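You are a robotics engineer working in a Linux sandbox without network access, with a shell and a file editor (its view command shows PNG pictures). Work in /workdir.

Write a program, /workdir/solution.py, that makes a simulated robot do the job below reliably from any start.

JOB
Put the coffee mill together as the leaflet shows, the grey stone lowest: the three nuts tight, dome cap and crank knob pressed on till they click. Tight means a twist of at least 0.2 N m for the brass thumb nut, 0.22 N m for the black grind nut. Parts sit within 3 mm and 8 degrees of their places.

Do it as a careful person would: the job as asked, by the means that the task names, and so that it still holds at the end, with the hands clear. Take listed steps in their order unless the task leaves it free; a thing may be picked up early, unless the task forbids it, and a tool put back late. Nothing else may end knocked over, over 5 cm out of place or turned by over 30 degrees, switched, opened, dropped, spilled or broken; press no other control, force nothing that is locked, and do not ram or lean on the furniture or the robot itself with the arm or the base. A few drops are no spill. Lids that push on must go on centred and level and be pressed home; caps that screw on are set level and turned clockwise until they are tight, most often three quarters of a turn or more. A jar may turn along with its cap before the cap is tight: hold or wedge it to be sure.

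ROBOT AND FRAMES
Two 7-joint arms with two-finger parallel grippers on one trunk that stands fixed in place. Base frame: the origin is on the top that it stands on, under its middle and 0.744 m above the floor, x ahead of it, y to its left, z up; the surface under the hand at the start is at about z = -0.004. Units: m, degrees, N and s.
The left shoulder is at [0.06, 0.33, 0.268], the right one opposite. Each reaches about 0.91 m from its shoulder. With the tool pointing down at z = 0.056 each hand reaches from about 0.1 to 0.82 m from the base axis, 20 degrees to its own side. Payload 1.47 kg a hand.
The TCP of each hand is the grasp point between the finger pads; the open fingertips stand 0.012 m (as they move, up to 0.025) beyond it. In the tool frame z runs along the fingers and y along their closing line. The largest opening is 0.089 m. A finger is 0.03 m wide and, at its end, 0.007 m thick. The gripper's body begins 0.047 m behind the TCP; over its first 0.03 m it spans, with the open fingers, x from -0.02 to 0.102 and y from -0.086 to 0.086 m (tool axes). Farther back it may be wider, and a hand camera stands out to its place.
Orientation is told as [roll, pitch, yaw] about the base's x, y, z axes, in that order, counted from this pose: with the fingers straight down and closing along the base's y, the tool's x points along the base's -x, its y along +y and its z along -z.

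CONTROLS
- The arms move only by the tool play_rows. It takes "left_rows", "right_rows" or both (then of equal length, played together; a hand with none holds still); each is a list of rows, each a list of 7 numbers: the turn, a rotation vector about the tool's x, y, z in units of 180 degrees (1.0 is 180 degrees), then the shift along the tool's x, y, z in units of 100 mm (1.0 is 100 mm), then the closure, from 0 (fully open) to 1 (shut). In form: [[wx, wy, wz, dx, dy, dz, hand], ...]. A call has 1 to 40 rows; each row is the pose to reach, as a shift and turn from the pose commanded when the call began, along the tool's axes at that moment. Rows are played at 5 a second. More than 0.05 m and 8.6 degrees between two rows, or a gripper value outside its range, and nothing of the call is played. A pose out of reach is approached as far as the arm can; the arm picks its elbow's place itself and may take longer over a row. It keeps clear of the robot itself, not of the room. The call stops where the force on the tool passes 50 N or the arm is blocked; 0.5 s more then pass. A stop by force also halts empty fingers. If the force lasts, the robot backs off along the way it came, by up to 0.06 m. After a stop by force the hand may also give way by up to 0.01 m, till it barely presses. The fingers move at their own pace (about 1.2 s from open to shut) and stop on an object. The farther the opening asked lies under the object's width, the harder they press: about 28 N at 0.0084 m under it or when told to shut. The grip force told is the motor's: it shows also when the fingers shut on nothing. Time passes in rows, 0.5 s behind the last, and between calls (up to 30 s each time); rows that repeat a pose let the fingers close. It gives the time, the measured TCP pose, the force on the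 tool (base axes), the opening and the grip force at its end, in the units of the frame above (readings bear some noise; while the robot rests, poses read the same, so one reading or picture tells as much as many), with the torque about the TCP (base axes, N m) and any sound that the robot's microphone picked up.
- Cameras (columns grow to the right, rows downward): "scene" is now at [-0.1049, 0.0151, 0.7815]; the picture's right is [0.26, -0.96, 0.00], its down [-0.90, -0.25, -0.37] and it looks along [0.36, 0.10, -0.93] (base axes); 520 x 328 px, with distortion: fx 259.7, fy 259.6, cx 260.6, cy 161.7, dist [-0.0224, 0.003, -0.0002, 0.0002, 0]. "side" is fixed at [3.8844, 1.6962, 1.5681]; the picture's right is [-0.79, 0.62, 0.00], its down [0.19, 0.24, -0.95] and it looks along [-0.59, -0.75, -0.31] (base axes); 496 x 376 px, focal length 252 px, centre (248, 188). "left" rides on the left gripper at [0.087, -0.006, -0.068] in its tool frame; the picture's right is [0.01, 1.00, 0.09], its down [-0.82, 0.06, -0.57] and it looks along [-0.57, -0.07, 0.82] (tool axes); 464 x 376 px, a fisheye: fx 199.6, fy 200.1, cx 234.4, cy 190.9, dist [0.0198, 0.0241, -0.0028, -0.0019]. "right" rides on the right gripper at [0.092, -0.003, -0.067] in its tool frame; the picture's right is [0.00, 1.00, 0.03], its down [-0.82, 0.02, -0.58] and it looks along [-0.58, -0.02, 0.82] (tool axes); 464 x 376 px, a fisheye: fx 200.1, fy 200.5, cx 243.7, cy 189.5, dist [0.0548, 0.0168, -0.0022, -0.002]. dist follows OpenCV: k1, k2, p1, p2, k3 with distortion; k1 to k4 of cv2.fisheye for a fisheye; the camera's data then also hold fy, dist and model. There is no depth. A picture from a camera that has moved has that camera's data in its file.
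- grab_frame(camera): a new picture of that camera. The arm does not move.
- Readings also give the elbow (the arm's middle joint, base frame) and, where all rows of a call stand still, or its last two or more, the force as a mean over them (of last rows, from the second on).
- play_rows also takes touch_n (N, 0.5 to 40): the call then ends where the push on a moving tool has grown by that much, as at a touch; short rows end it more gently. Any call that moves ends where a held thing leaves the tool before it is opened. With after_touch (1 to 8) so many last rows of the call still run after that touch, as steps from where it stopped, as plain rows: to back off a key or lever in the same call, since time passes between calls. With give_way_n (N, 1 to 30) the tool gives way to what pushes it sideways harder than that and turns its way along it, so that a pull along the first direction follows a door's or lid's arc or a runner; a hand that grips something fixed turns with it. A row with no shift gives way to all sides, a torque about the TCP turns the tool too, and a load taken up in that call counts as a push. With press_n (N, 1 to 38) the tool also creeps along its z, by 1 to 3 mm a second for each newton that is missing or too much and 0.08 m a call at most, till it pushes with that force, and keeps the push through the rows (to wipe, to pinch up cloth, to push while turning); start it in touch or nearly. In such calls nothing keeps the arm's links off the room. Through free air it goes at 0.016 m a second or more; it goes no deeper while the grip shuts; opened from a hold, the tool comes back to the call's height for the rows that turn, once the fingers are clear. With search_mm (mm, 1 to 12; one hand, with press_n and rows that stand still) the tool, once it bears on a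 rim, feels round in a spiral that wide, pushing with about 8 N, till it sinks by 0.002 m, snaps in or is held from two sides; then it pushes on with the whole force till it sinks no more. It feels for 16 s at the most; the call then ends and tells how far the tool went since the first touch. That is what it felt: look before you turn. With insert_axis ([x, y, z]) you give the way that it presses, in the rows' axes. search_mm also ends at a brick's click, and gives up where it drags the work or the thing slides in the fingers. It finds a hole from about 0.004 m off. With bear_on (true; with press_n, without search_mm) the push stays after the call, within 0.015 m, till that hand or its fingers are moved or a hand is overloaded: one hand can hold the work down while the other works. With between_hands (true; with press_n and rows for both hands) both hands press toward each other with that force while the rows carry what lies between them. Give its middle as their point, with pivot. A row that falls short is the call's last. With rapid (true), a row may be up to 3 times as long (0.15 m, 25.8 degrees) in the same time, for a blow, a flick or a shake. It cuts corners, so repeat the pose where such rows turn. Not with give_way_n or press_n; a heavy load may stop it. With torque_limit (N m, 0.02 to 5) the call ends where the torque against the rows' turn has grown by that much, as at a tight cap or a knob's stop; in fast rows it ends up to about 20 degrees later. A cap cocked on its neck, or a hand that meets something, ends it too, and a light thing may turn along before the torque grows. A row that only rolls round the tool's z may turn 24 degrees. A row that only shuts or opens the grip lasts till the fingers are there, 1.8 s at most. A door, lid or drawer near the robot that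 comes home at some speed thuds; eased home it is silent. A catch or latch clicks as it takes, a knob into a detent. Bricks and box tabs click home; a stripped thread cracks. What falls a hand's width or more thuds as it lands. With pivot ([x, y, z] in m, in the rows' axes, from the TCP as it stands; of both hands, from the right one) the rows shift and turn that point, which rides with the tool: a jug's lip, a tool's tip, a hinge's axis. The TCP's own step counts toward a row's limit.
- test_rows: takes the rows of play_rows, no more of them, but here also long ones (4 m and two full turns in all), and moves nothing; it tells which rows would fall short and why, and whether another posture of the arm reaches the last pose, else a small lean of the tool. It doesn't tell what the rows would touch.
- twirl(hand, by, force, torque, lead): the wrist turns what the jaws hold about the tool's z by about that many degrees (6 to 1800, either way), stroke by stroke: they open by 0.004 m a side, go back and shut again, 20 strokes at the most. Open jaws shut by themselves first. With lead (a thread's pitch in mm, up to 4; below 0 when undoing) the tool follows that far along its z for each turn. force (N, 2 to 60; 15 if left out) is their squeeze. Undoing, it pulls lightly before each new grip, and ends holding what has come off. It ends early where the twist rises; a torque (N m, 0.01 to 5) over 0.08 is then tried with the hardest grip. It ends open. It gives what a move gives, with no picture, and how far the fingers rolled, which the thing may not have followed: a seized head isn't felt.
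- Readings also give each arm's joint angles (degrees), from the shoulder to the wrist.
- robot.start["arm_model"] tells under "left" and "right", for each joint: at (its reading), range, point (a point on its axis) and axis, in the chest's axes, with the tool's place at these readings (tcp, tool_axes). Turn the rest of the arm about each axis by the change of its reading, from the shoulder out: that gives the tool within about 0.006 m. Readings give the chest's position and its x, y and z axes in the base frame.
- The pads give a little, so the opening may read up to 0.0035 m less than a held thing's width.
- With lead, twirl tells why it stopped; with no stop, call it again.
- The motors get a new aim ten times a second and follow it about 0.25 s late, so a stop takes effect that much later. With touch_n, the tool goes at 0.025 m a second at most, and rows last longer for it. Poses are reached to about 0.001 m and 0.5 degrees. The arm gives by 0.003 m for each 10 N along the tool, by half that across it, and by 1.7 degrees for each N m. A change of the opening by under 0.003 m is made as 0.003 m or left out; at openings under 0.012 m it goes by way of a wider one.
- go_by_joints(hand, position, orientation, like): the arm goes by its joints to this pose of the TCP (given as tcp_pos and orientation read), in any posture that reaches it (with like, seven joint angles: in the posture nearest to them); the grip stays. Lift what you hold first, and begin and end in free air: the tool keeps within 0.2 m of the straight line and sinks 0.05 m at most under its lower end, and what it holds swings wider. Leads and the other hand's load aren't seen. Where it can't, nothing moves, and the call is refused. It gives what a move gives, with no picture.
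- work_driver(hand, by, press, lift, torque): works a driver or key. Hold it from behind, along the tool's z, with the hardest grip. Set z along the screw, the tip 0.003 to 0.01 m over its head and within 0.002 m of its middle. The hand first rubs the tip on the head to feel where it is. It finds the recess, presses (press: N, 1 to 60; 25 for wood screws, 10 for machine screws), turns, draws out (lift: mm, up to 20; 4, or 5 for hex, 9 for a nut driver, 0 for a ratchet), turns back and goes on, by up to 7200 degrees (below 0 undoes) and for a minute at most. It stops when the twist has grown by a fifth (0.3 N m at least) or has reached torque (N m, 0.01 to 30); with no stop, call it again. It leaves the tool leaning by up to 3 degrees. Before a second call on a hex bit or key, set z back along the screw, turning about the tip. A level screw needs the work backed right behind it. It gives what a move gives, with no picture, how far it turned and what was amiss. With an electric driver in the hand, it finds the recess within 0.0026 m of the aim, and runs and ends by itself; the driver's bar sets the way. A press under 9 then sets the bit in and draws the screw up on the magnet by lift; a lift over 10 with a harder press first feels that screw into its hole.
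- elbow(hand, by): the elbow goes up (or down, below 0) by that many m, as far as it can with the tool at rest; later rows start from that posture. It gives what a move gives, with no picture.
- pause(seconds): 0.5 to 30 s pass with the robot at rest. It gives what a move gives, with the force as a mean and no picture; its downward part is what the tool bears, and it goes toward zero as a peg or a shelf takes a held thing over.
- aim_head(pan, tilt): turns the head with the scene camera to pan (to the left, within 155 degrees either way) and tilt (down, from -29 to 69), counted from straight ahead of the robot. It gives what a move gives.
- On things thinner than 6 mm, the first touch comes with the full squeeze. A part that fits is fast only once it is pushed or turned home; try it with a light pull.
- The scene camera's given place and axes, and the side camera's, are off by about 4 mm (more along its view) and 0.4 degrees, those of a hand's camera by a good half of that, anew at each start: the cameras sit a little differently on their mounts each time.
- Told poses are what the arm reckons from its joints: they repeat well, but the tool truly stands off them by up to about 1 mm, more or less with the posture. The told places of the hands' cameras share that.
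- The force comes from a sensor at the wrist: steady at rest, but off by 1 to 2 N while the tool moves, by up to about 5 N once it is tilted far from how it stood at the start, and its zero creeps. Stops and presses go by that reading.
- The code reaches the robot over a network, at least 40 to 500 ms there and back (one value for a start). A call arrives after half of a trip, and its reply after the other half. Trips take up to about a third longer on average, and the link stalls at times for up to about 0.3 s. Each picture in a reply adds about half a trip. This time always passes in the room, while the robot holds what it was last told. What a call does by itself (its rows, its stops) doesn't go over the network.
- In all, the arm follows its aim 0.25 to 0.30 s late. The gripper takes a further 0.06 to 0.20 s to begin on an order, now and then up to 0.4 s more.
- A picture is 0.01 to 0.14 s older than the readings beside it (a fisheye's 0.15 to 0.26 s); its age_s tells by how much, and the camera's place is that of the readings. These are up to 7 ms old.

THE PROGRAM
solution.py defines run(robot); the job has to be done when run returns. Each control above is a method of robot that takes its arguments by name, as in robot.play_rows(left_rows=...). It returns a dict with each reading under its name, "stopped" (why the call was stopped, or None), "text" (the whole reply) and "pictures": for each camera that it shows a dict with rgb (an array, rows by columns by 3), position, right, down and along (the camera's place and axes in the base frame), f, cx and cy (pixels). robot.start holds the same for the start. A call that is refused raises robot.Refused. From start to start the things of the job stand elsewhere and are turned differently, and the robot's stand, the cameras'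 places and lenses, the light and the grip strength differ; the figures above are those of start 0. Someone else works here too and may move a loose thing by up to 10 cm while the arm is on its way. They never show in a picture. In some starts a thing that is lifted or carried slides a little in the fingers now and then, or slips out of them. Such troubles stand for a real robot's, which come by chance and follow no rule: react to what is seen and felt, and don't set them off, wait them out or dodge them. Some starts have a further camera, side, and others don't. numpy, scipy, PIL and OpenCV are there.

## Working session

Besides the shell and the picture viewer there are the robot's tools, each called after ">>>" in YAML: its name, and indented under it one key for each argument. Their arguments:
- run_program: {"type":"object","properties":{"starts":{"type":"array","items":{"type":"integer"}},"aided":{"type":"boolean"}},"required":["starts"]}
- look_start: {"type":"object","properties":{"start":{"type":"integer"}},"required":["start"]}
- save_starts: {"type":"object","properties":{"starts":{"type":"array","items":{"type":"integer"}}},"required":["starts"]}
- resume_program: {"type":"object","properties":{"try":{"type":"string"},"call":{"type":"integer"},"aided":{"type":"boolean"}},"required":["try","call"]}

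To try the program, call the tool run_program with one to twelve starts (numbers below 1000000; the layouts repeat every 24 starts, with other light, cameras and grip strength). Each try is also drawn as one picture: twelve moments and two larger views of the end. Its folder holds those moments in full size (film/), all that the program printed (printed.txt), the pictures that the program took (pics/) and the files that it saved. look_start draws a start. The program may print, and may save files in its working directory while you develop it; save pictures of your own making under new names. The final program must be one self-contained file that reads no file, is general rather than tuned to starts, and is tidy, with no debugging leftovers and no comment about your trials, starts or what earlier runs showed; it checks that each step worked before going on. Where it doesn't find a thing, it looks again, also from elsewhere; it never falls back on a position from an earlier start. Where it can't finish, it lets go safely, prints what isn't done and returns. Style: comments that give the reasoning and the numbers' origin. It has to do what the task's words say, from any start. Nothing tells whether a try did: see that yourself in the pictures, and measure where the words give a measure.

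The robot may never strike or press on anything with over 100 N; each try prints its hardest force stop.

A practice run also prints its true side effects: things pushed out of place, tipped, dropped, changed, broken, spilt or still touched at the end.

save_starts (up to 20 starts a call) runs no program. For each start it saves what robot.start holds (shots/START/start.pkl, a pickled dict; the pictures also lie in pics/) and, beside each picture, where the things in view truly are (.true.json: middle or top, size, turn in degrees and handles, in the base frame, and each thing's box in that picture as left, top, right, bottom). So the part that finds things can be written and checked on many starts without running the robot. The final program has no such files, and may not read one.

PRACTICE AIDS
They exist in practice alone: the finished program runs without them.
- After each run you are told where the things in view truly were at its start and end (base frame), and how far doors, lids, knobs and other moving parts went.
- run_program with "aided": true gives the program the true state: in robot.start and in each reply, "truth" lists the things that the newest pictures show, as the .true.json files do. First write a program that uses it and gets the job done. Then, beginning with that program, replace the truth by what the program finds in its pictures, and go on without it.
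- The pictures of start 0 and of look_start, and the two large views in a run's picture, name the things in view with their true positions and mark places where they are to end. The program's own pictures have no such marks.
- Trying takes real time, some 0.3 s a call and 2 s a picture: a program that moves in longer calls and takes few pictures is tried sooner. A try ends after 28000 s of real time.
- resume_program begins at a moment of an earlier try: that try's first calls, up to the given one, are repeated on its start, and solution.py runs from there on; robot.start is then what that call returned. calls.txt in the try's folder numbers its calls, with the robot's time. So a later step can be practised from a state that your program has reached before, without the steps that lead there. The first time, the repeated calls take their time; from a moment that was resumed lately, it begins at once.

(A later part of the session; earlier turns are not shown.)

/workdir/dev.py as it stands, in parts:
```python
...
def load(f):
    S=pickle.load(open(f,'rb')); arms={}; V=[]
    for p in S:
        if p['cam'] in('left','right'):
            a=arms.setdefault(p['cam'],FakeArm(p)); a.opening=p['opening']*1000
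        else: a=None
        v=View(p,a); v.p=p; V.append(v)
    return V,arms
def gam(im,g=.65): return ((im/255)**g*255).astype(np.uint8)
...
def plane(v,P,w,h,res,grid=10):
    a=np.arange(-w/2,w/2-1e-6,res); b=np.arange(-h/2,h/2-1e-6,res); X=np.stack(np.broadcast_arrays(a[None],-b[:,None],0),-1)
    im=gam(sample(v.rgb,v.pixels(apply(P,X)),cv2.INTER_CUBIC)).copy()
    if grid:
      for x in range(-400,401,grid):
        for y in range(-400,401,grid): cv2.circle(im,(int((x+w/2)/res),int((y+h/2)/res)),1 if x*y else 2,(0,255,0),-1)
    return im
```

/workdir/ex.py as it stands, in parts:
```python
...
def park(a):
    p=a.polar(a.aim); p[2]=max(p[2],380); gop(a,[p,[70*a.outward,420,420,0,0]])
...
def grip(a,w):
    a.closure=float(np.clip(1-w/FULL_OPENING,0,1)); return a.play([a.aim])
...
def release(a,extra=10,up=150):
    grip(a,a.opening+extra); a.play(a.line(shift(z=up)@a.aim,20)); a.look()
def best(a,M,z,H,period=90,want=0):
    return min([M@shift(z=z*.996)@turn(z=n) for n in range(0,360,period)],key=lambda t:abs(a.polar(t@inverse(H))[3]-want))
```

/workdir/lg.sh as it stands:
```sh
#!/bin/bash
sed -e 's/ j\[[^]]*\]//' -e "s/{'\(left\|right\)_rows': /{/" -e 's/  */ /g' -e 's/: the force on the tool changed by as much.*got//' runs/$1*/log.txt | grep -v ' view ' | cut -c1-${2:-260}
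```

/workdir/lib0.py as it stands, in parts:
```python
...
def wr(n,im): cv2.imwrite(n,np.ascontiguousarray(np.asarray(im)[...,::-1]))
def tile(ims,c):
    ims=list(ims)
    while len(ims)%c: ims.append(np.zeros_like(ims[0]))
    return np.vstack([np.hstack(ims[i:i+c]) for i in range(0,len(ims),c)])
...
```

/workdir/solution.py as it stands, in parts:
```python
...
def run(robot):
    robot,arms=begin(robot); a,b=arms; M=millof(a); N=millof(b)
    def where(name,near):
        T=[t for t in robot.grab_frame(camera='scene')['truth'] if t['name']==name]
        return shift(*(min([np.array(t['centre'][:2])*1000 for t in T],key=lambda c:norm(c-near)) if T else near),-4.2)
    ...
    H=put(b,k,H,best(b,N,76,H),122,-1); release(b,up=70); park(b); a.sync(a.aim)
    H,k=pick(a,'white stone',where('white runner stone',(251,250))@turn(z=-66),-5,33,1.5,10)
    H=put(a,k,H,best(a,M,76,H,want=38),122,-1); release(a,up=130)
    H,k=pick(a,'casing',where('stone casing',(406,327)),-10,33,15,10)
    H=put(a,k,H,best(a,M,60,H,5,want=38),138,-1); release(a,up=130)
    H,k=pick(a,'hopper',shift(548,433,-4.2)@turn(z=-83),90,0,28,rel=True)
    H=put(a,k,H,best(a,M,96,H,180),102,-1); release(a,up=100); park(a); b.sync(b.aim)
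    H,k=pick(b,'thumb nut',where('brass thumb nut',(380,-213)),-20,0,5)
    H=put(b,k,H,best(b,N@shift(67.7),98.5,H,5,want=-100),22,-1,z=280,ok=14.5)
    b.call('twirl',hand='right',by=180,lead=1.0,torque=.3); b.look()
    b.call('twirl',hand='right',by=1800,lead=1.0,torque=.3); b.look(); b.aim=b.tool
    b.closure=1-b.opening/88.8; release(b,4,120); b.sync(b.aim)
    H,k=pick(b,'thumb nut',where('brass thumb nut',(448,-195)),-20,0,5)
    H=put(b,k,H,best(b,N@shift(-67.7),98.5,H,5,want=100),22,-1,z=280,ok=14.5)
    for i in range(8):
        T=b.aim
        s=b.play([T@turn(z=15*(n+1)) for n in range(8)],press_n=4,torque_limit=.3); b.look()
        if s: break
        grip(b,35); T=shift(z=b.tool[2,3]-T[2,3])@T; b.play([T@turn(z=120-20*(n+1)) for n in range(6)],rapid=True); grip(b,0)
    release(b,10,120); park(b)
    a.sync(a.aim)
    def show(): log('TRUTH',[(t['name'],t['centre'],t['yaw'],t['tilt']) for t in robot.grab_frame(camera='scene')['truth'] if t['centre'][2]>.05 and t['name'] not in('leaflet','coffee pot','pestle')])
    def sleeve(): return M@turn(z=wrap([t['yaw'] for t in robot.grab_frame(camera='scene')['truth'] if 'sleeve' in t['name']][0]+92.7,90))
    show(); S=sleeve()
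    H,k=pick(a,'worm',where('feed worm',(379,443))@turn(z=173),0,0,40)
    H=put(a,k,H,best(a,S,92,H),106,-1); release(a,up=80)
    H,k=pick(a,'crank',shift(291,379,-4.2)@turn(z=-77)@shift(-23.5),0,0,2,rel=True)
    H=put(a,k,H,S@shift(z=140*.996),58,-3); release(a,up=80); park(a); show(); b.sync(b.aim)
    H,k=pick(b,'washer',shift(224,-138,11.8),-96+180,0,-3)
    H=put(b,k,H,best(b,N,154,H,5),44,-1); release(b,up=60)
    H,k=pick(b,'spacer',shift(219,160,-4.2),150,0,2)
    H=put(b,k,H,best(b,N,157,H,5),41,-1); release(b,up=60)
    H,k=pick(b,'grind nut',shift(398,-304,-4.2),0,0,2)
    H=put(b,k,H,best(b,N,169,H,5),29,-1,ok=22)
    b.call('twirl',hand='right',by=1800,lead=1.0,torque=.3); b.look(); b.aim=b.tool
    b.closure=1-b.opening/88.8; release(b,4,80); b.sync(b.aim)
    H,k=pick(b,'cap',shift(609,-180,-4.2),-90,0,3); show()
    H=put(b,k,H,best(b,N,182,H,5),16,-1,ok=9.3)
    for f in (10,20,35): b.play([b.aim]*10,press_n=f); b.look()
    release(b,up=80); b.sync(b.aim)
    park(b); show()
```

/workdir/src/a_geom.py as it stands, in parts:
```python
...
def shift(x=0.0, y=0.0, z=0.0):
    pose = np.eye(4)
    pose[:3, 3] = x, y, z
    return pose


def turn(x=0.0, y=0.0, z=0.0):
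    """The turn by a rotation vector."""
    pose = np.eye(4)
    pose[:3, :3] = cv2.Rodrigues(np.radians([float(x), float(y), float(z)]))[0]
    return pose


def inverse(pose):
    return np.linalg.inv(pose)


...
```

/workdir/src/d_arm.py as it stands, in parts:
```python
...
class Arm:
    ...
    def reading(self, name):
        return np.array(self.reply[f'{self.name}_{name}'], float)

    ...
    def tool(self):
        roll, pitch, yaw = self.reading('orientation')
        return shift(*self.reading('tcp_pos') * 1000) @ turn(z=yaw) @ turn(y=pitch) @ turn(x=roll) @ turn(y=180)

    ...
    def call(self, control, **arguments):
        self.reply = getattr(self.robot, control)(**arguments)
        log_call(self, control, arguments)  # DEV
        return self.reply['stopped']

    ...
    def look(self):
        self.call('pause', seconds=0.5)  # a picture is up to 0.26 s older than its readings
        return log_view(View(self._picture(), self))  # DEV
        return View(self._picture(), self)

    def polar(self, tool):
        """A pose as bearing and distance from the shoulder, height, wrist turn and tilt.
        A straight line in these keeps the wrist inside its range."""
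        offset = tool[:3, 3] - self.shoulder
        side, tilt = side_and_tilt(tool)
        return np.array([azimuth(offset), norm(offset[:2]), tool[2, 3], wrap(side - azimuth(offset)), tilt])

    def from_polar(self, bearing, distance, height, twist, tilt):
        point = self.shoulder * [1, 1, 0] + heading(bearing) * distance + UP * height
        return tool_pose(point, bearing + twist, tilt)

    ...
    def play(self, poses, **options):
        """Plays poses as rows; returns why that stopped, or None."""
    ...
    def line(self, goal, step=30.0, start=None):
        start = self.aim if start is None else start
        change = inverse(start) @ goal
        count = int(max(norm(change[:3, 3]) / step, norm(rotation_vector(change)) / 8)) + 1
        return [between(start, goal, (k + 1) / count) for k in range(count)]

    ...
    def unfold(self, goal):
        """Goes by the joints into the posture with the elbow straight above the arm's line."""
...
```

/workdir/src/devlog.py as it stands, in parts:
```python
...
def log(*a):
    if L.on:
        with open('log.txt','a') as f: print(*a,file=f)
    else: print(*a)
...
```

>>> resume_program:
  try: "009_start13"
  call: 108
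  aided: true

```text
start 13: the program crashed; ended at 554 s after 201 calls; force stops 0; side effects: the hand isn't clear of mill nut1; picture: runs/018_start13/film.png
truly, at the start (base frame, m): grounds drawer middle [0.449, 0.181, 0.012], turned 174.0 degrees; grey bed stone middle [0.362, 0.251, 0.004], turned 77.0 degrees; white runner stone middle [0.251, 0.25, 0.004], turned -66.0 degrees; square drive sleeve middle [0.242, -0.075, 0.042], turned 142.0 degrees; stone casing middle [0.406, 0.327, 0.014], turned -112.0 degrees; copper hopper middle [0.548, 0.433, 0.014], turned -83.0 degrees; feed worm middle [0.379, 0.443, 0.02], turned 173.0 degrees; mill crank middle [0.291, 0.379, 0.006], turned -77.0 degrees; thrust washer middle [0.224, -0.138, 0.013], turned -83.0 degrees; red spacer middle [0.219, 0.16, 0.002], turned -18.0 degrees; brass thumb nut middle [0.38, -0.213, 0.003], turned 147.0 degrees; brass thumb nut middle [0.448, -0.195, 0.003], turned 64.0 degrees; black grind nut middle [0.398, -0.304, 0.002], turned -38.0 degrees; dome cap middle [0.609, -0.18, 0.004], turned -12.0 degrees; crank knob middle [0.46, -0.083, 0.009], turned -127.0 degrees; leaflet middle [0.685, 0.098, 0.123], turned -81.0 degrees
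truly, at the end (base frame, m): grounds drawer middle [0.449, 0.181, 0.012], turned 174.0 degrees; white runner stone middle [0.348, 0.085, 0.079], turned -90.0 degrees; square drive sleeve middle [0.348, 0.085, 0.11], turned -180.0 degrees; stone casing middle [0.347, 0.084, 0.073], turned -102.0 degrees; copper hopper middle [0.348, 0.086, 0.109], turned -92.0 degrees; feed worm middle [0.379, 0.443, 0.02], turned 173.0 degrees; mill crank middle [0.291, 0.379, 0.006], turned -77.0 degrees; thrust washer middle [0.224, -0.138, 0.013], turned -83.0 degrees; red spacer middle [0.219, 0.16, 0.002], turned -18.0 degrees; brass thumb nut middle [0.345, 0.017, 0.105], turned 59.0 degrees; brass thumb nut middle [0.351, 0.153, 0.106], turned 120.0 degrees; black grind nut middle [0.398, -0.304, 0.002], turned -38.0 degrees; crank knob middle [0.46, -0.083, 0.009], turned -127.0 degrees; leaflet middle [0.685, 0.098, 0.123], turned -81.0 degrees; parts board middle [0.219, -0.184, 0.009], turned -96.0 degrees
Traceback (most recent call last):
  File "solution.py", line 30, in run
    grip(b,35); T=shift(z=b.tool[2,3]-T[2,3])@T; b.play([T@turn(z=120-20*(n+1)) for n in range(6)],rapid=True); grip(b,0)
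                                                 ~~~~~~^^^^^^^^^^^^^^^^^^^^^^^^^^^^^^^^^^^^^^^^^^^^^^^^^^^^^^^
  File "/workdir/src/d_arm.py", line 103, in play
    stopped = self.call('play_rows', **{f'{self.name}_rows': np.array(rows).tolist()}, **options)
  File "/workdir/src/d_arm.py", line 50, in call
    log_call(self, control, arguments)  # DEV
    ~~~~~~~~^^^^^^^^^^^^^^^^^^^^^^^^^^
  File "/workdir/src/devlog.py", line 18, in log_call
    r=arm.reply; o={k:(len(v) if k.endswith('rows') else np.round(v,2).tolist() if not isinstance(v,str) else v) for k,v in a.items() if k not in('hand','like')}
                                                         ~~~~~~~~^^^^^
numpy._core._exceptions._UFuncOutputCastingError: Cannot cast ufunc 'multiply' output from dtype('float64') to dtype('bool') with casting rule 'same_kind'
```

```bash
cd /workdir && ./lg.sh 018 520 | grep -e PUT -e reach -e twirl -e press_n -e SEARCH -e MOVED -e TRUTH -e sound; tail -1 runs/018_start13/calls.txt; grep -c view runs/018*/log.txt
```

```text
PUT grey stone [-0.27 -0.18 0.38] [0.04 0.13 0.09]
PUT sleeve [-0.09 -0.58 0.38] [-0.26 -0.04 0.04]
PUT white stone [-0.06 0.4 0.2 ] [-0.03 -0.04 0.05]
PUT casing [-0.02 0.04 31.78] [ 0.16 -0.08 0.24]
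 #107 t350.6 r168 play_rows {3, 'press_n': 6, 'search_mm': 3, 'insert_axis': [0.56, -0.0, 0.83]} p[356.8 83.8 93.1] o[ 0.1 -34.3 179.9] w55.6 g27.6 F[1.7 1.2 4.7] T[-0.12 0.11 -0.05] the left tool went since the first touch: [-0.0009, -0.0016, -0.0009]
SEARCH [-0.95 -1.76 -0.56]
PUT casing [-1.14 -1.46 -0.56]
PUT hopper [-0. -0.18 0.52] [-0.26 0.13 -0.06]
PUT thumb nut [-0.59 0.03 4.69] [0.07 0.19 0.14]
 #164 t443.4 r244 twirl {'by': 180, 'lead': 1.0, 'torque': 0.3} p[344.7 17.4 127.4] o[ -0.1 -0.2 132.7] w35.2 g0.1 F[-0.5 -0.1 -0.7] T[ 0. -0.07 0.01] fingers rolled: 180.0 | strokes: 2
 #167 t511.3 r300 twirl {'by': 1800, 'lead': 1.0, 'torque': 0.3} p[344.7 17.7 124.6] o[-0.2 -0.1 81.5] w34.8 g0.1 F[-0.6 -0.3 -0.4] T[ 0.04 -0.08 0. ] fingers rolled: 590.0 | strokes: 8
PUT thumb nut [-0.14 0.15 5.49] [-0.09 0.03 -0.14]
 #197 t549.3 r334 play_rows {8, 'press_n': 4, 'torque_limit': 0.3} p[351.1 152.7 129. ] o[ 0. -0.1 -142.5] w24.8 g28.5 F[-1.7 -2.1 3.2] T[-0.01 -0.03 0.04] 
309 554.1 s play_rows
52
```

```bash
cd /workdir && sed -i 's/if not isinstance(v,str) else v/if not isinstance(v,(str,bool)) else v/' src/devlog.py && ./lg.sh 018 250 | tail -6; python - <<'EOF'
s=open('solution.py').read()
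s=s.replace("    def where(","""    for c in arms: c.play(c.line(shift(z=max(0,400-c.tool[2,3]))@c.tool))
    for c in sorted(arms,key=lambda a:-a.tool[1,3]*a.outward):
        c.unfold(c.from_polar(max(c.polar(c.tool)[0]*c.outward,-10)*c.outward,400,420,0,0)); park(c)
    def screw(b,stroke,n=16,lim=.3):
        T=b.aim
        for i in range(n):
            s=b.play([T@turn(z=20*(n+1)) for n in range(stroke//20)],press_n=4,torque_limit=lim)
            if s: break
            grip(b,b.opening+10); T=shift(z=b.tool[2,3]-T[2,3])@T; b.play([T@turn(z=stroke-20*(n+1)) for n in range(stroke//20)],rapid=True); grip(b,0)
        b.look()
        for i in range(3):
            b.play([b.aim@turn(z=2*(n+1)) for n in range(3)]); log('press_n after',b.reading('ft_torque'),b.reading('orientation'))
    def where(""")
s=s.replace("""    b.call('twirl',hand='right',by=180,lead=1.0,torque=.3); b.look()
    b.call('twirl',hand='right',by=1800,lead=1.0,torque=.3); b.look(); b.aim=b.tool
""","""    screw(b,200,6)
    for i in range(3):
        if b.call('twirl',hand='right',by=1800,lead=1.0,torque=.3): break
    b.look(); b.aim=b.tool
""").replace("want=-100","want=-20").replace("screw(b,200,6)","screw(b,120,10)")
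a=s.index("    for i in range(8):"); b=s.index("    release(b,10,120)")
s=s[:a]+"    screw(b,180)\n"+s[b:]
s=s.replace("best(b,N,169,H,5)","best(b,N,169,H,5,want=140)").replace("""    b.call('twirl',hand='right',by=1800,lead=1.0,torque=.3); b.look(); b.aim=b.tool
    b.closure=1-b.opening/88.8; release(b,4,80)""","    screw(b,280); release(b,10,80)")
open('solution.py','w').write(s)
EOF
python -m py_compile solution.py
```

```text
 #193 t544.1 r328 play_rows {2} p[351.4 152.8 146.4] o[ 0.1 0. -22.5] w24.8 g27.8 F[-0.5 0.1 -1.1] T[-0.01 -0.06 0.02] 
 #194 t545.8 r330 play_rows {5, 'touch_n': 4} p[351.2 152.7 129.4] o[ 0. 0. -22.5] w24.8 g27.5 F[-0.2 0.3 -0.7] T[-0.07 -0.06 0.01] stopped in row 5 (right hand)
PUT thumb nut [-0.14 0.15 5.49] [-0.09 0.03 -0.14]
inhand [-1.71 0.48 -1.71 -0.44 -0.14 1. ] [0.39 0.19 0.36 0.58 0.52 2.48]
 #197 t549.3 r334 play_rows {8, 'press_n': 4, 'torque_limit': 0.3} p[351.1 152.7 129. ] o[ 0. -0.1 -142.5] w24.8 g28.5 F[-1.7 -2.1 3.2] T[-0.01 -0.03 0.04] 
 #200 t552.1 r336 play_rows {1} p[351.1 152.7 128.9] o[ 0. -0.1 -142.8] w34.8 g0.0 F[-0.6 -0.1 -0.3] T[ 0. -0.07 0.01] 
```

>>> run_program:
  starts: [13]
  aided: true

```text
start 13: the program crashed; ended at 290 s after 182 calls; force stops 1, the hardest at 50 N; side effects: mill nut0 is still touched; picture: runs/019_start13/film.png
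truly, at the start (base frame, m): grounds drawer middle [0.449, 0.181, 0.012], turned 174.0 degrees; grey bed stone middle [0.362, 0.251, 0.004], turned 77.0 degrees; white runner stone middle [0.251, 0.25, 0.004], turned -66.0 degrees; square drive sleeve middle [0.242, -0.075, 0.042], turned 142.0 degrees; stone casing middle [0.406, 0.327, 0.014], turned -112.0 degrees; copper hopper middle [0.548, 0.433, 0.014], turned -83.0 degrees; feed worm middle [0.379, 0.443, 0.02], turned 173.0 degrees; mill crank middle [0.291, 0.379, 0.006], turned -77.0 degrees; thrust washer middle [0.224, -0.138, 0.013], turned -83.0 degrees; red spacer middle [0.219, 0.16, 0.002], turned -18.0 degrees; brass thumb nut middle [0.38, -0.213, 0.003], turned 147.0 degrees; brass thumb nut middle [0.448, -0.195, 0.003], turned 64.0 degrees; black grind nut middle [0.398, -0.304, 0.002], turned -38.0 degrees; dome cap middle [0.609, -0.18, 0.004], turned -12.0 degrees; crank knob middle [0.46, -0.083, 0.009], turned -127.0 degrees; leaflet middle [0.685, 0.098, 0.123], turned -81.0 degrees
truly, at the end (base frame, m): grounds drawer middle [0.449, 0.181, 0.012], turned 174.0 degrees; white runner stone middle [0.348, 0.085, 0.079], turned -92.0 degrees; square drive sleeve middle [0.348, 0.085, 0.11], turned 178.0 degrees; stone casing middle [0.35, 0.084, 0.073], turned -102.0 degrees; copper hopper middle [0.348, 0.086, 0.109], turned -93.0 degrees; feed worm middle [0.379, 0.443, 0.02], turned 173.0 degrees; mill crank middle [0.291, 0.379, 0.006], turned -77.0 degrees; thrust washer middle [0.224, -0.138, 0.013], turned -83.0 degrees; red spacer middle [0.219, 0.16, 0.002], turned -18.0 degrees; brass thumb nut middle [0.345, 0.017, 0.106], turned -50.0 degrees; brass thumb nut middle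 [0.448, -0.195, 0.003], turned 64.0 degrees; black grind nut middle [0.398, -0.304, 0.002], turned -38.0 degrees; crank knob middle [0.46, -0.083, 0.009], turned -127.0 degrees; parts board middle [0.219, -0.184, 0.009], turned -96.0 degrees; leaflet middle [0.685, 0.098, 0.123], turned -81.0 degrees
Traceback (most recent call last):
  File "solution.py", line 33, in run
    screw(b,120,10)
    ~~~~~^^^^^^^^^^
  File "solution.py", line 12, in screw
    s=b.play([T@turn(z=20*(n+1)) for n in range(stroke//20)],press_n=4,torque_limit=lim)
  File "/workdir/src/d_arm.py", line 103, in play
    stopped = self.call('play_rows', **{f'{self.name}_rows': np.array(rows).tolist()}, **options)
  File "/workdir/src/d_arm.py", line 49, in call
    self.reply = getattr(self.robot, control)(**arguments)
                 ~~~~~~~~~~~~~~~~~~~~~~~~~~~~^^^^^^^^^^^^^
  File "/workdir/src/devlog.py", line 13, in g
    L.calls+=1; r=f(**k); L.truth=r.get('truth'); return r
                  ~^^^^^
Refused: row 1 steps farther than a row can; nothing moved
```

```bash
cd /workdir && ./lg.sh 019 400 | grep -e PUT -e reach -e twirl -e press_n -e SEARCH -e MOVED -e TRUTH -e sound | sed "s/play_rows {[0-9]*, 'press_n': 4, 'torque_limit': 0.3}/S/"; tail -1 runs/019_start13/calls.txt; grep -c view runs/019*/log.txt
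```

```text
PUT grey stone [-0.66 -0.04 0.32] [-0.14 0.13 0.18]
PUT sleeve [ 0.18 0.72 38.85] [ 0.19 -0.07 0. ]
 #59 t111.7 r96 play_rows {3, 'press_n': 6, 'search_mm': 3, 'insert_axis': [0.01, 0.01, 1.0]} p[347.4 85.5 153.8] o[ 0.2 -1.1 -92.2] w12.0 g27.6 F[ 0.5 -0.3 0.2] T[-0.02 -0.02 -0.01] the right tool went since the first touch: [-0.001, -0.0001, -0.0003] | stopped in row 3 (right hand): it sank and bears again, or is held from two sides; the commanded pose is now the measured one
SEARCH [-0.27 1.19 -0.24]
PUT sleeve [-0.27 1.19 -0.24]
PUT white stone [ 0.34 -0.06 0.25] [-0.23 0.05 0.06]
PUT casing [-0.17 -0.15 31.92] [ 0.08 -0.2 -0.01]
 #117 t200.1 r174 play_rows {3, 'press_n': 6, 'search_mm': 3, 'insert_axis': [0.56, 0.0, 0.83]} p[359.9 84.4 93.5] o[ -0.3 -34.7 179.8] w55.6 g28.1 F[-0.1 0.8 1. ] T[-0.08 0.04 0. ] the left tool went since the first touch: [0.0018, -0.001, -0.0005] | stopped in row 3 (left hand): it sank and bears again, or is held from two sides; the commanded pose is now the measured one
SEARCH [ 1.41 -1.21 -0.13]
PUT casing [ 1.56 -1.34 -0.15]
PUT hopper [ 0.27 -0.43 0.5 ] [-0.25 0.22 -0.03]
PUT thumb nut [-0.62 -0.11 5.59] [-0. -0. 0.07]
 #174 t278.8 r244 S p[344.7 17.5 129.4] o[-0.3 0. 93. ] w22.8 g28.3 F[-1.1 -1.5 4.2] T[-0.09 0.06 0.02] 
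 #178 t285.4 r249 S p[344.5 17.5 127. ] o[-0.2 0. 93. ] w24.8 g27.9 F[-1.8 -1.6 4. ] T[-0.12 0. 0.03] 
181 290.0 s play_rows
43
```

```bash
cd /workdir && ./lg.sh 019 450 | tail -9
```

```text
inhand [-1.54 0.38 -1.68 -0.28 0.67 0.23] [0.42 0.19 0.38 0.59 0.55 2.51]
 #174 t278.8 r244 play_rows {6, 'press_n': 4, 'torque_limit': 0.3} p[344.7 17.5 129.4] o[-0.3 0. 93. ] w22.8 g28.3 F[-1.1 -1.5 4.2] T[-0.09 0.06 0.02] 
 #175 t280.3 r245 play_rows {1} p[344.7 17.5 129.4] o[-0.3 0. 92.8] w32.4 g0.0 F[0. 0.1 0.3] T[-0.02 0.01 0. ] 
 #176 t282.1 r246 play_rows {6, 'rapid': True} p[344.2 17.5 127.3] o[ -0.3 0.1 -146.9] w32.4 g0.1 F[ 0. 0.1 -0.2] T[-0.02 0. 0.01] 
 #177 t283.6 r247 play_rows {1} p[344.4 17.1 127.4] o[ -0.3 0. -147. ] w24.8 g28.2 F[ 0.5 -0.9 -0.1] T[-0.03 0.02 0.02] 
 #178 t285.4 r249 play_rows {6, 'press_n': 4, 'torque_limit': 0.3} p[344.5 17.5 127. ] o[-0.2 0. 93. ] w24.8 g27.9 F[-1.8 -1.6 4. ] T[-0.12 0. 0.03] 
 #179 t287.1 r250 play_rows {1} p[344.5 17.5 126.9] o[-0.2 -0.1 92.8] w34.8 g0.1 F[-0.3 -0.1 -0.4] T[ 0. -0.03 0. ] 
 #180 t288.8 r251 play_rows {6, 'rapid': True} p[346.4 17.4 124.4] o[ 0.1 -0.1 171.4] w34.8 g0.2 F[ 0. 0.1 -0.6] T[-0.02 0.02 0.01] stops so far: 1, the hardest at 50 N | stopped in row 6 (right hand): the force on the tool passed its limit at 50 N (the readings are from after the stop); the commanded pose is now the measured one
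 #181 t290.0 r252 play_rows {1} p[346.3 17.3 124.6] o[ 0.1 -0.1 171.4] w24.8 g28.4 F[-0.3 -0.8 0.1] T[-0.08 0.04 0. ] stops so far: 1, the hardest at 50 N
```

```bash
cd /workdir
cat > t9.py <<'EOF'
from dev import *
V,arms=load('runs/007_start13/shots.pkl')
for i,v in enumerate(V): print(i,v.p['cam'],v.p['tag'],v.p.get('tcp'),[k for k in v.p if k not in('rgb','position','right','down','along','f','fy','cx','cy','dist','model','tag','cam','tcp','R','opening','truth','age_s')])
EOF
python t9.py; cat t5.py | head -30; head -12 runs/007_start13/printed.txt | cut -c1-200
```

```text
0 right g [0.36 0.07 0.41] ['T']
1 right g [0.36 0.07 0.41] []
2 right g [0.36 0.07 0.41] []
3 right g [0.36 0.07 0.41] []
4 left f [0.35 0.22 0.3 ] []
5 right g [0.36 0.07 0.41] []
6 left f [0.35 0.22 0.3 ] []
7 right g [0.36 0.07 0.41] []
8 left f [0.35 0.22 0.3 ] []
from dev import *
V,arms=load('runs/006_start13/shots.pkl')
for k,m in pickle.load(open('mount13.pkl','rb')).items(): arms[k].mount=m
def plane(v,P,w,h,res):
    a=np.arange(-w/2,w/2,res); b=np.arange(-h/2,h/2,res); X=np.stack(np.broadcast_arrays(a[None],-b[:,None],0),-1)
    im=gam(sample(v.rgb,v.pixels(apply(P,X)),cv2.INTER_CUBIC)).copy()
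    for x in range(-200,201,10):
        for y in range(-200,201,10): cv2.circle(im,(int((x+w/2)/res),int((y+h/2)/res)),1 if x*y else 2,(0,255,0),-1)
    return im
if __name__=='__main__':
    B=shift(219,-184,4)@turn(z=-96)
    r1=np.hstack([plane(V[7],B,260,100,1/3),plane(V[22],B@shift(-65,0,0),130,50,1/6)])
    K=shift(460,-83.5,9)@turn(z=53)@turn(y=-12)
    C=shift(291,379,2)@turn(z=-77)@shift(-23.5)
    r2=np.hstack([plane(V[32],K,52,52,52/390),plane(V[42],shift(548,433,0)@turn(z=-83),78,78,.2),plane(V[45],C@shift(60,0,0),78,78,.2),plane(V[23],shift(380,-213,-4),39,39,.1)])
    wr('v/a.png',np.vstack([r1[:,:1560],r2[:,:1560]]))
    for i in range(24):
        T={t['name']:t for t in lib0.truth_of(i)}
        if 'parts board' in T:
            b=T['parts board']; s=T['copper hopper']['size'][0]/.16; P=inverse(shift(*b['centre'])@turn(z=b['yaw']))
            print(i,apply(P,T['square drive sleeve']['centre'])*1000/s,apply(P,T['thrust washer']['centre'])*1000/s)
4.2 [29.7, -26.1, 1.8, 120.3, 0.5, 85.9, 31.2] [0.3501, 0.1497, 0.3599] None
8.5 [30.5, -26.2, 1.1, 120.4, 0.4, 85.7, 31.2] [0.35, -0.1497, 0.3601] None
clock: 8.5
left_tcp_pos: [0.3501, 0.1497, 0.3599]
left_orientation: [-0.2, 0.1, 179.9]
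left_wrist_force: [0.1, 0.0, 0.1]
left_ft_torque: [0.01, 0.03, 0.0]
left_opening: 0.0888
left_grip_force: 0.0
lef
0.25 15.9 0.0668 0.0
0.5 17.1 0.0449 0.1
```

```bash
cd /workdir && cat > t9.py <<'EOF'
from dev import *
V,arms=load('runs/007_start13/shots.pkl')
S=pickle.load(open('state13.pkl','rb'))
for k in arms: arms[k].mount=S[k][0]
ims=[]
for i,j in ((0,4),(2,4),(3,4)):
    T=V[j].tool; print((inverse(T)@V[i].camera)[:3,3])
    P=T@shift(-6,0,-40)@np.array([[0,0,-1,0],[1,0,0,0],[0,-1,0,0],[0,0,0,1.]])
    ims.append(gam(plane(V[i],P,200,160,.27)))
T=V[6].tool; print((inverse(T)@V[5].camera)[:3,3])
ims.append(gam(plane(V[5],T@shift(20,0,-40)@np.array([[1,0,0,0],[0,0,1,0],[0,-1,0,0],[0,0,0,1.]]),200,160,.27)))
wr('v/a.png',tile(ims,2))
EOF
python t9.py
```

```text
[-248.12    1.07  -81.7 ]
[-248.12    1.07  -81.7 ]
[-248.12    1.07  -81.7 ]
[-248.12    1.07  -81.72]
```

View /workdir/v/a.png

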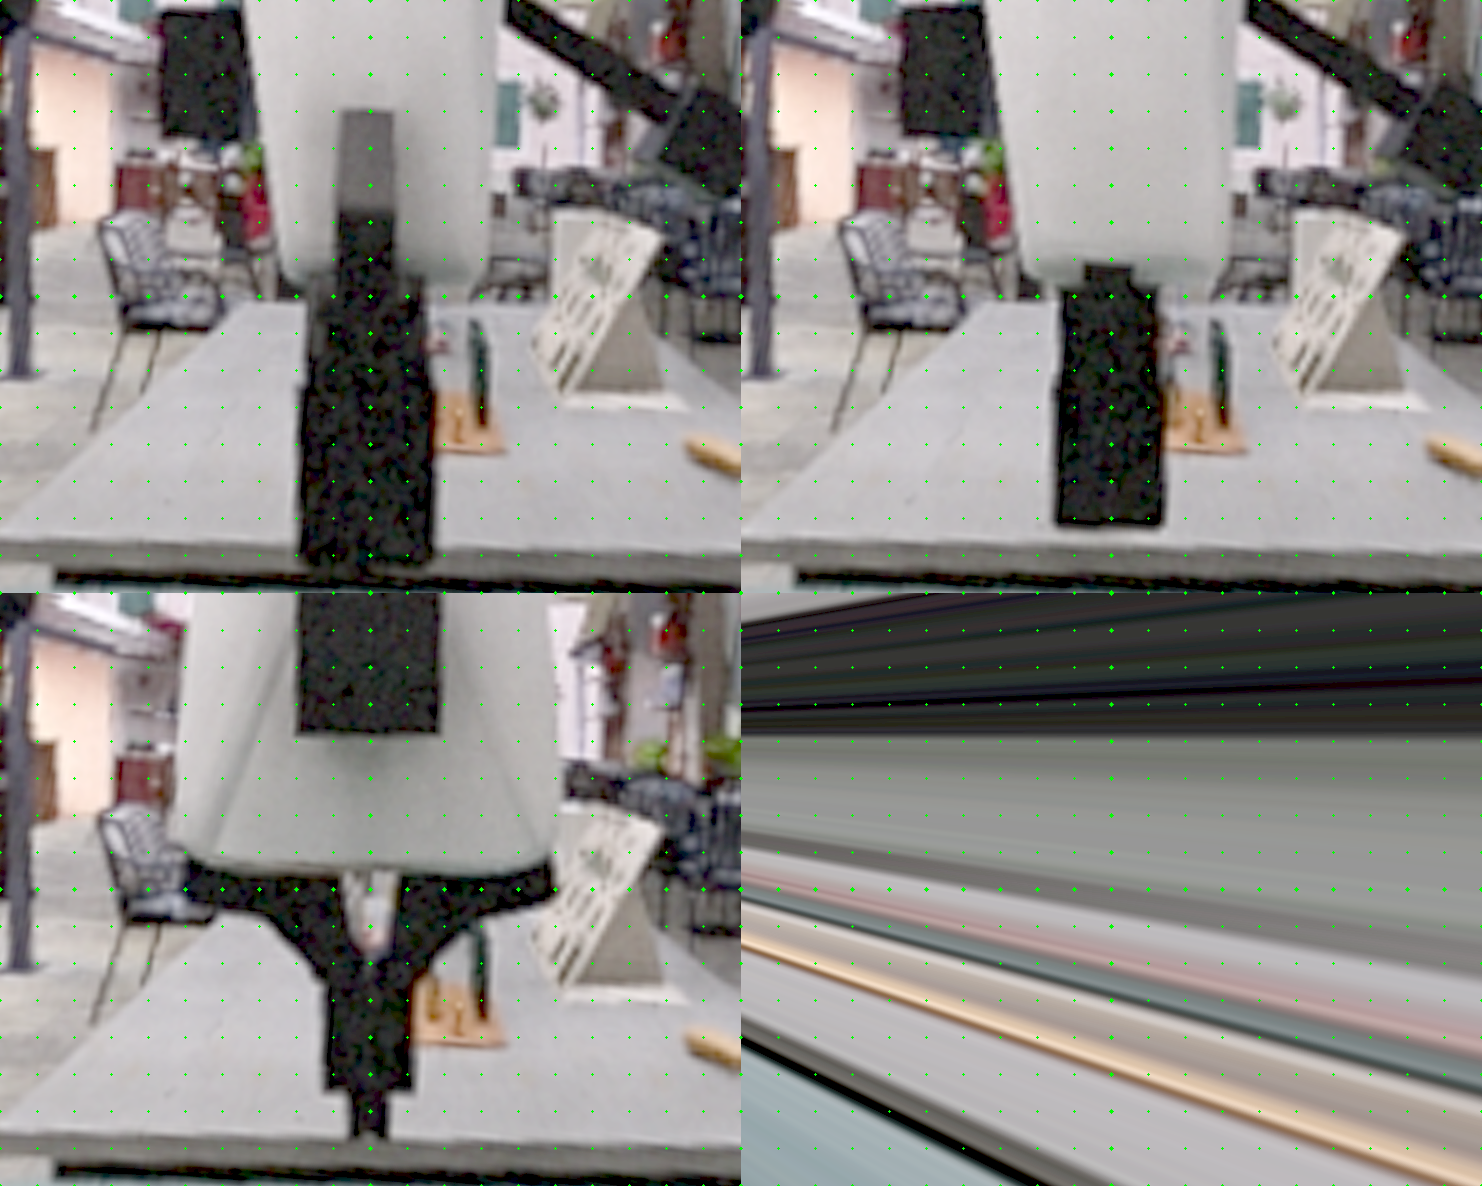

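```bash
cd /workdir && python - <<'EOF'
s=open('solution.py').read()
a=s.index("    def screw("); b=s.index("    def where(")
s=s[:a]+'''    def screw(b,stroke,n=25,lim=.3):
        T=shift(z=-1)@b.aim; b.play([T])
        for i in range(n):
            s=b.play([T@turn(z=20*(n+1))@shift(z=20*(n+1)/360) for n in range(stroke//20)],torque_limit=lim)
            if s: break
            T=T@shift(z=stroke/360)
            grip(b,b.opening+10); b.play([T@turn(z=stroke-20*(n+1)) for n in range(stroke//20)])
            if i%3==0: b.look(); log('TRUTH',[(t['centre'],t['yaw']) for t in L.truth if 'nut' in t['name'] and t['centre'][2]>.05])
            grip(b,0)
        b.look()
        for i in range(4):
            b.play([b.aim@turn(z=2*(n+1)) for n in range(2)]); log('press_n after',b.reading('ft_torque'),b.reading('orientation'))
            if abs(b.reading('ft_torque')[2])>.45: break
'''+s[b:]
s=s.replace("""    screw(b,120,10)
    for i in range(3):
        if b.call('twirl',hand='right',by=1800,lead=1.0,torque=.3): break
    b.look(); b.aim=b.tool
    b.closure=1-b.opening/88.8; release(b,4,120)""","    screw(b,120); release(b,10,120)").replace("want=-20","want=97").replace("want=100","want=88").replace("screw(b,180)","screw(b,120)")
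open('solution.py','w').write(s)
EOF
python -m py_compile solution.py; sed -n 34,64p solution.py | cut -c1-150
```

```text
    H=put(a,k,H,best(a,M,96,H,180),102,-1); release(a,up=100); park(a); b.sync(b.aim)
    H,k=pick(b,'thumb nut',where('brass thumb nut',(380,-213)),-20,0,5)
    H=put(b,k,H,best(b,N@shift(67.7),98.5,H,5,want=97),22,-1,z=280,ok=14.5)
    screw(b,120); release(b,10,120); b.sync(b.aim)
    H,k=pick(b,'thumb nut',where('brass thumb nut',(448,-195)),-20,0,5)
    H=put(b,k,H,best(b,N@shift(-67.7),98.5,H,5,want=88),22,-1,z=280,ok=14.5)
    screw(b,120)
    release(b,10,120); park(b)
    a.sync(a.aim)
    def show(): log('TRUTH',[(t['name'],t['centre'],t['yaw'],t['tilt']) for t in robot.grab_frame(camera='scene')['truth'] if t['centre'][2]>.05 and t
    def sleeve(): return M@turn(z=wrap([t['yaw'] for t in robot.grab_frame(camera='scene')['truth'] if 'sleeve' in t['name']][0]+92.7,90))
    show(); S=sleeve()
    H,k=pick(a,'worm',where('feed worm',(379,443))@turn(z=173),0,0,40)
    H=put(a,k,H,best(a,S,92,H),106,-1); release(a,up=80)
    H,k=pick(a,'crank',shift(291,379,-4.2)@turn(z=-77)@shift(-23.5),0,0,2,rel=True)
    H=put(a,k,H,S@shift(z=140*.996),58,-3); release(a,up=80); park(a); show(); b.sync(b.aim)
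    H,k=pick(b,'washer',shift(224,-138,11.8),-96+180,0,-3)
    H=put(b,k,H,best(b,N,154,H,5),44,-1); release(b,up=60)
    H,k=pick(b,'spacer',shift(219,160,-4.2),150,0,2)
    H=put(b,k,H,best(b,N,157,H,5),41,-1); release(b,up=60)
    H,k=pick(b,'grind nut',shift(398,-304,-4.2),0,0,2)
    H=put(b,k,H,best(b,N,169,H,5,want=140),29,-1,ok=22)
    screw(b,280); release(b,10,80); b.sync(b.aim)
    H,k=pick(b,'cap',shift(609,-180,-4.2),-90,0,3); show()
    H=put(b,k,H,best(b,N,182,H,5),16,-1,ok=9.3)
    for f in (10,20,35): b.play([b.aim]*10,press_n=f); b.look()
    release(b,up=80); b.sync(b.aim)
    park(b); show()
```

>>> resume_program:
  try: "019_start13"
  call: 1
  aided: true

```text
start 13: the program crashed; ended at 660 s after 444 calls; force stops 0; side effects: none; picture: runs/020_start13/film.png
truly, at the start (base frame, m): grounds drawer middle [0.449, 0.181, 0.012], turned 174.0 degrees; grey bed stone middle [0.362, 0.251, 0.004], turned 77.0 degrees; white runner stone middle [0.251, 0.25, 0.004], turned -66.0 degrees; square drive sleeve middle [0.242, -0.075, 0.042], turned 142.0 degrees; stone casing middle [0.406, 0.327, 0.014], turned -112.0 degrees; copper hopper middle [0.548, 0.433, 0.014], turned -83.0 degrees; feed worm middle [0.379, 0.443, 0.02], turned 173.0 degrees; mill crank middle [0.291, 0.379, 0.006], turned -77.0 degrees; thrust washer middle [0.224, -0.138, 0.013], turned -83.0 degrees; red spacer middle [0.219, 0.16, 0.002], turned -18.0 degrees; brass thumb nut middle [0.38, -0.213, 0.003], turned 147.0 degrees; brass thumb nut middle [0.448, -0.195, 0.003], turned 64.0 degrees; black grind nut middle [0.398, -0.304, 0.002], turned -38.0 degrees; dome cap middle [0.609, -0.18, 0.004], turned -12.0 degrees; crank knob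 middle [0.46, -0.083, 0.009], turned -127.0 degrees; leaflet middle [0.685, 0.098, 0.123], turned -81.0 degrees
truly, at the end (base frame, m): grounds drawer middle [0.449, 0.181, 0.012], turned 174.0 degrees; white runner stone middle [0.348, 0.085, 0.079], turned -89.0 degrees; square drive sleeve middle [0.348, 0.085, 0.11], turned -179.0 degrees; stone casing middle [0.347, 0.086, 0.073], turned -101.0 degrees; copper hopper middle [0.348, 0.086, 0.109], turned -92.0 degrees; feed worm middle [0.348, 0.084, 0.111], turned 92.0 degrees; mill crank middle [0.349, 0.061, 0.146], turned -88.0 degrees; thrust washer middle [0.348, 0.085, 0.151], turned -102.0 degrees; red spacer middle [0.219, 0.16, 0.002], turned -18.0 degrees; brass thumb nut middle [0.345, 0.017, 0.102], turned -69.0 degrees; brass thumb nut middle [0.351, 0.153, 0.102], turned -133.0 degrees; black grind nut middle [0.398, -0.304, 0.002], turned -38.0 degrees; dome cap middle [0.609, -0.18, 0.004], turned -12.0 degrees; crank knob middle [0.46, -0.083, 0.009], turned -127.0 degrees; parts board middle [0.22, -0.184, 0.009], turned -96.0 degrees
Traceback (most recent call last):
  File "solution.py", line 52, in run
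    H,k=pick(b,'spacer',shift(219,160,-4.2),150,0,2)
        ~~~~^^^^^^^^^^^^^^^^^^^^^^^^^^^^^^^^^^^^^^^^
  File "/workdir/ex.py", line 57, in pick
    a.play([shift(z=40)@G(pose)]); a.play(a.line(G(pose),5),touch_n=5)
    ~~~~~~^^^^^^^^^^^^^^^^^^^^^^^
  File "/workdir/src/d_arm.py", line 103, in play
    stopped = self.call('play_rows', **{f'{self.name}_rows': np.array(rows).tolist()}, **options)
  File "/workdir/src/d_arm.py", line 49, in call
    self.reply = getattr(self.robot, control)(**arguments)
                 ~~~~~~~~~~~~~~~~~~~~~~~~~~~~^^^^^^^^^^^^^
  File "/workdir/src/devlog.py", line 13, in g
    L.calls+=1; r=f(**k); L.truth=r.get('truth'); return r
                  ~^^^^^
Refused: row 1 steps farther than a row can; nothing moved
```

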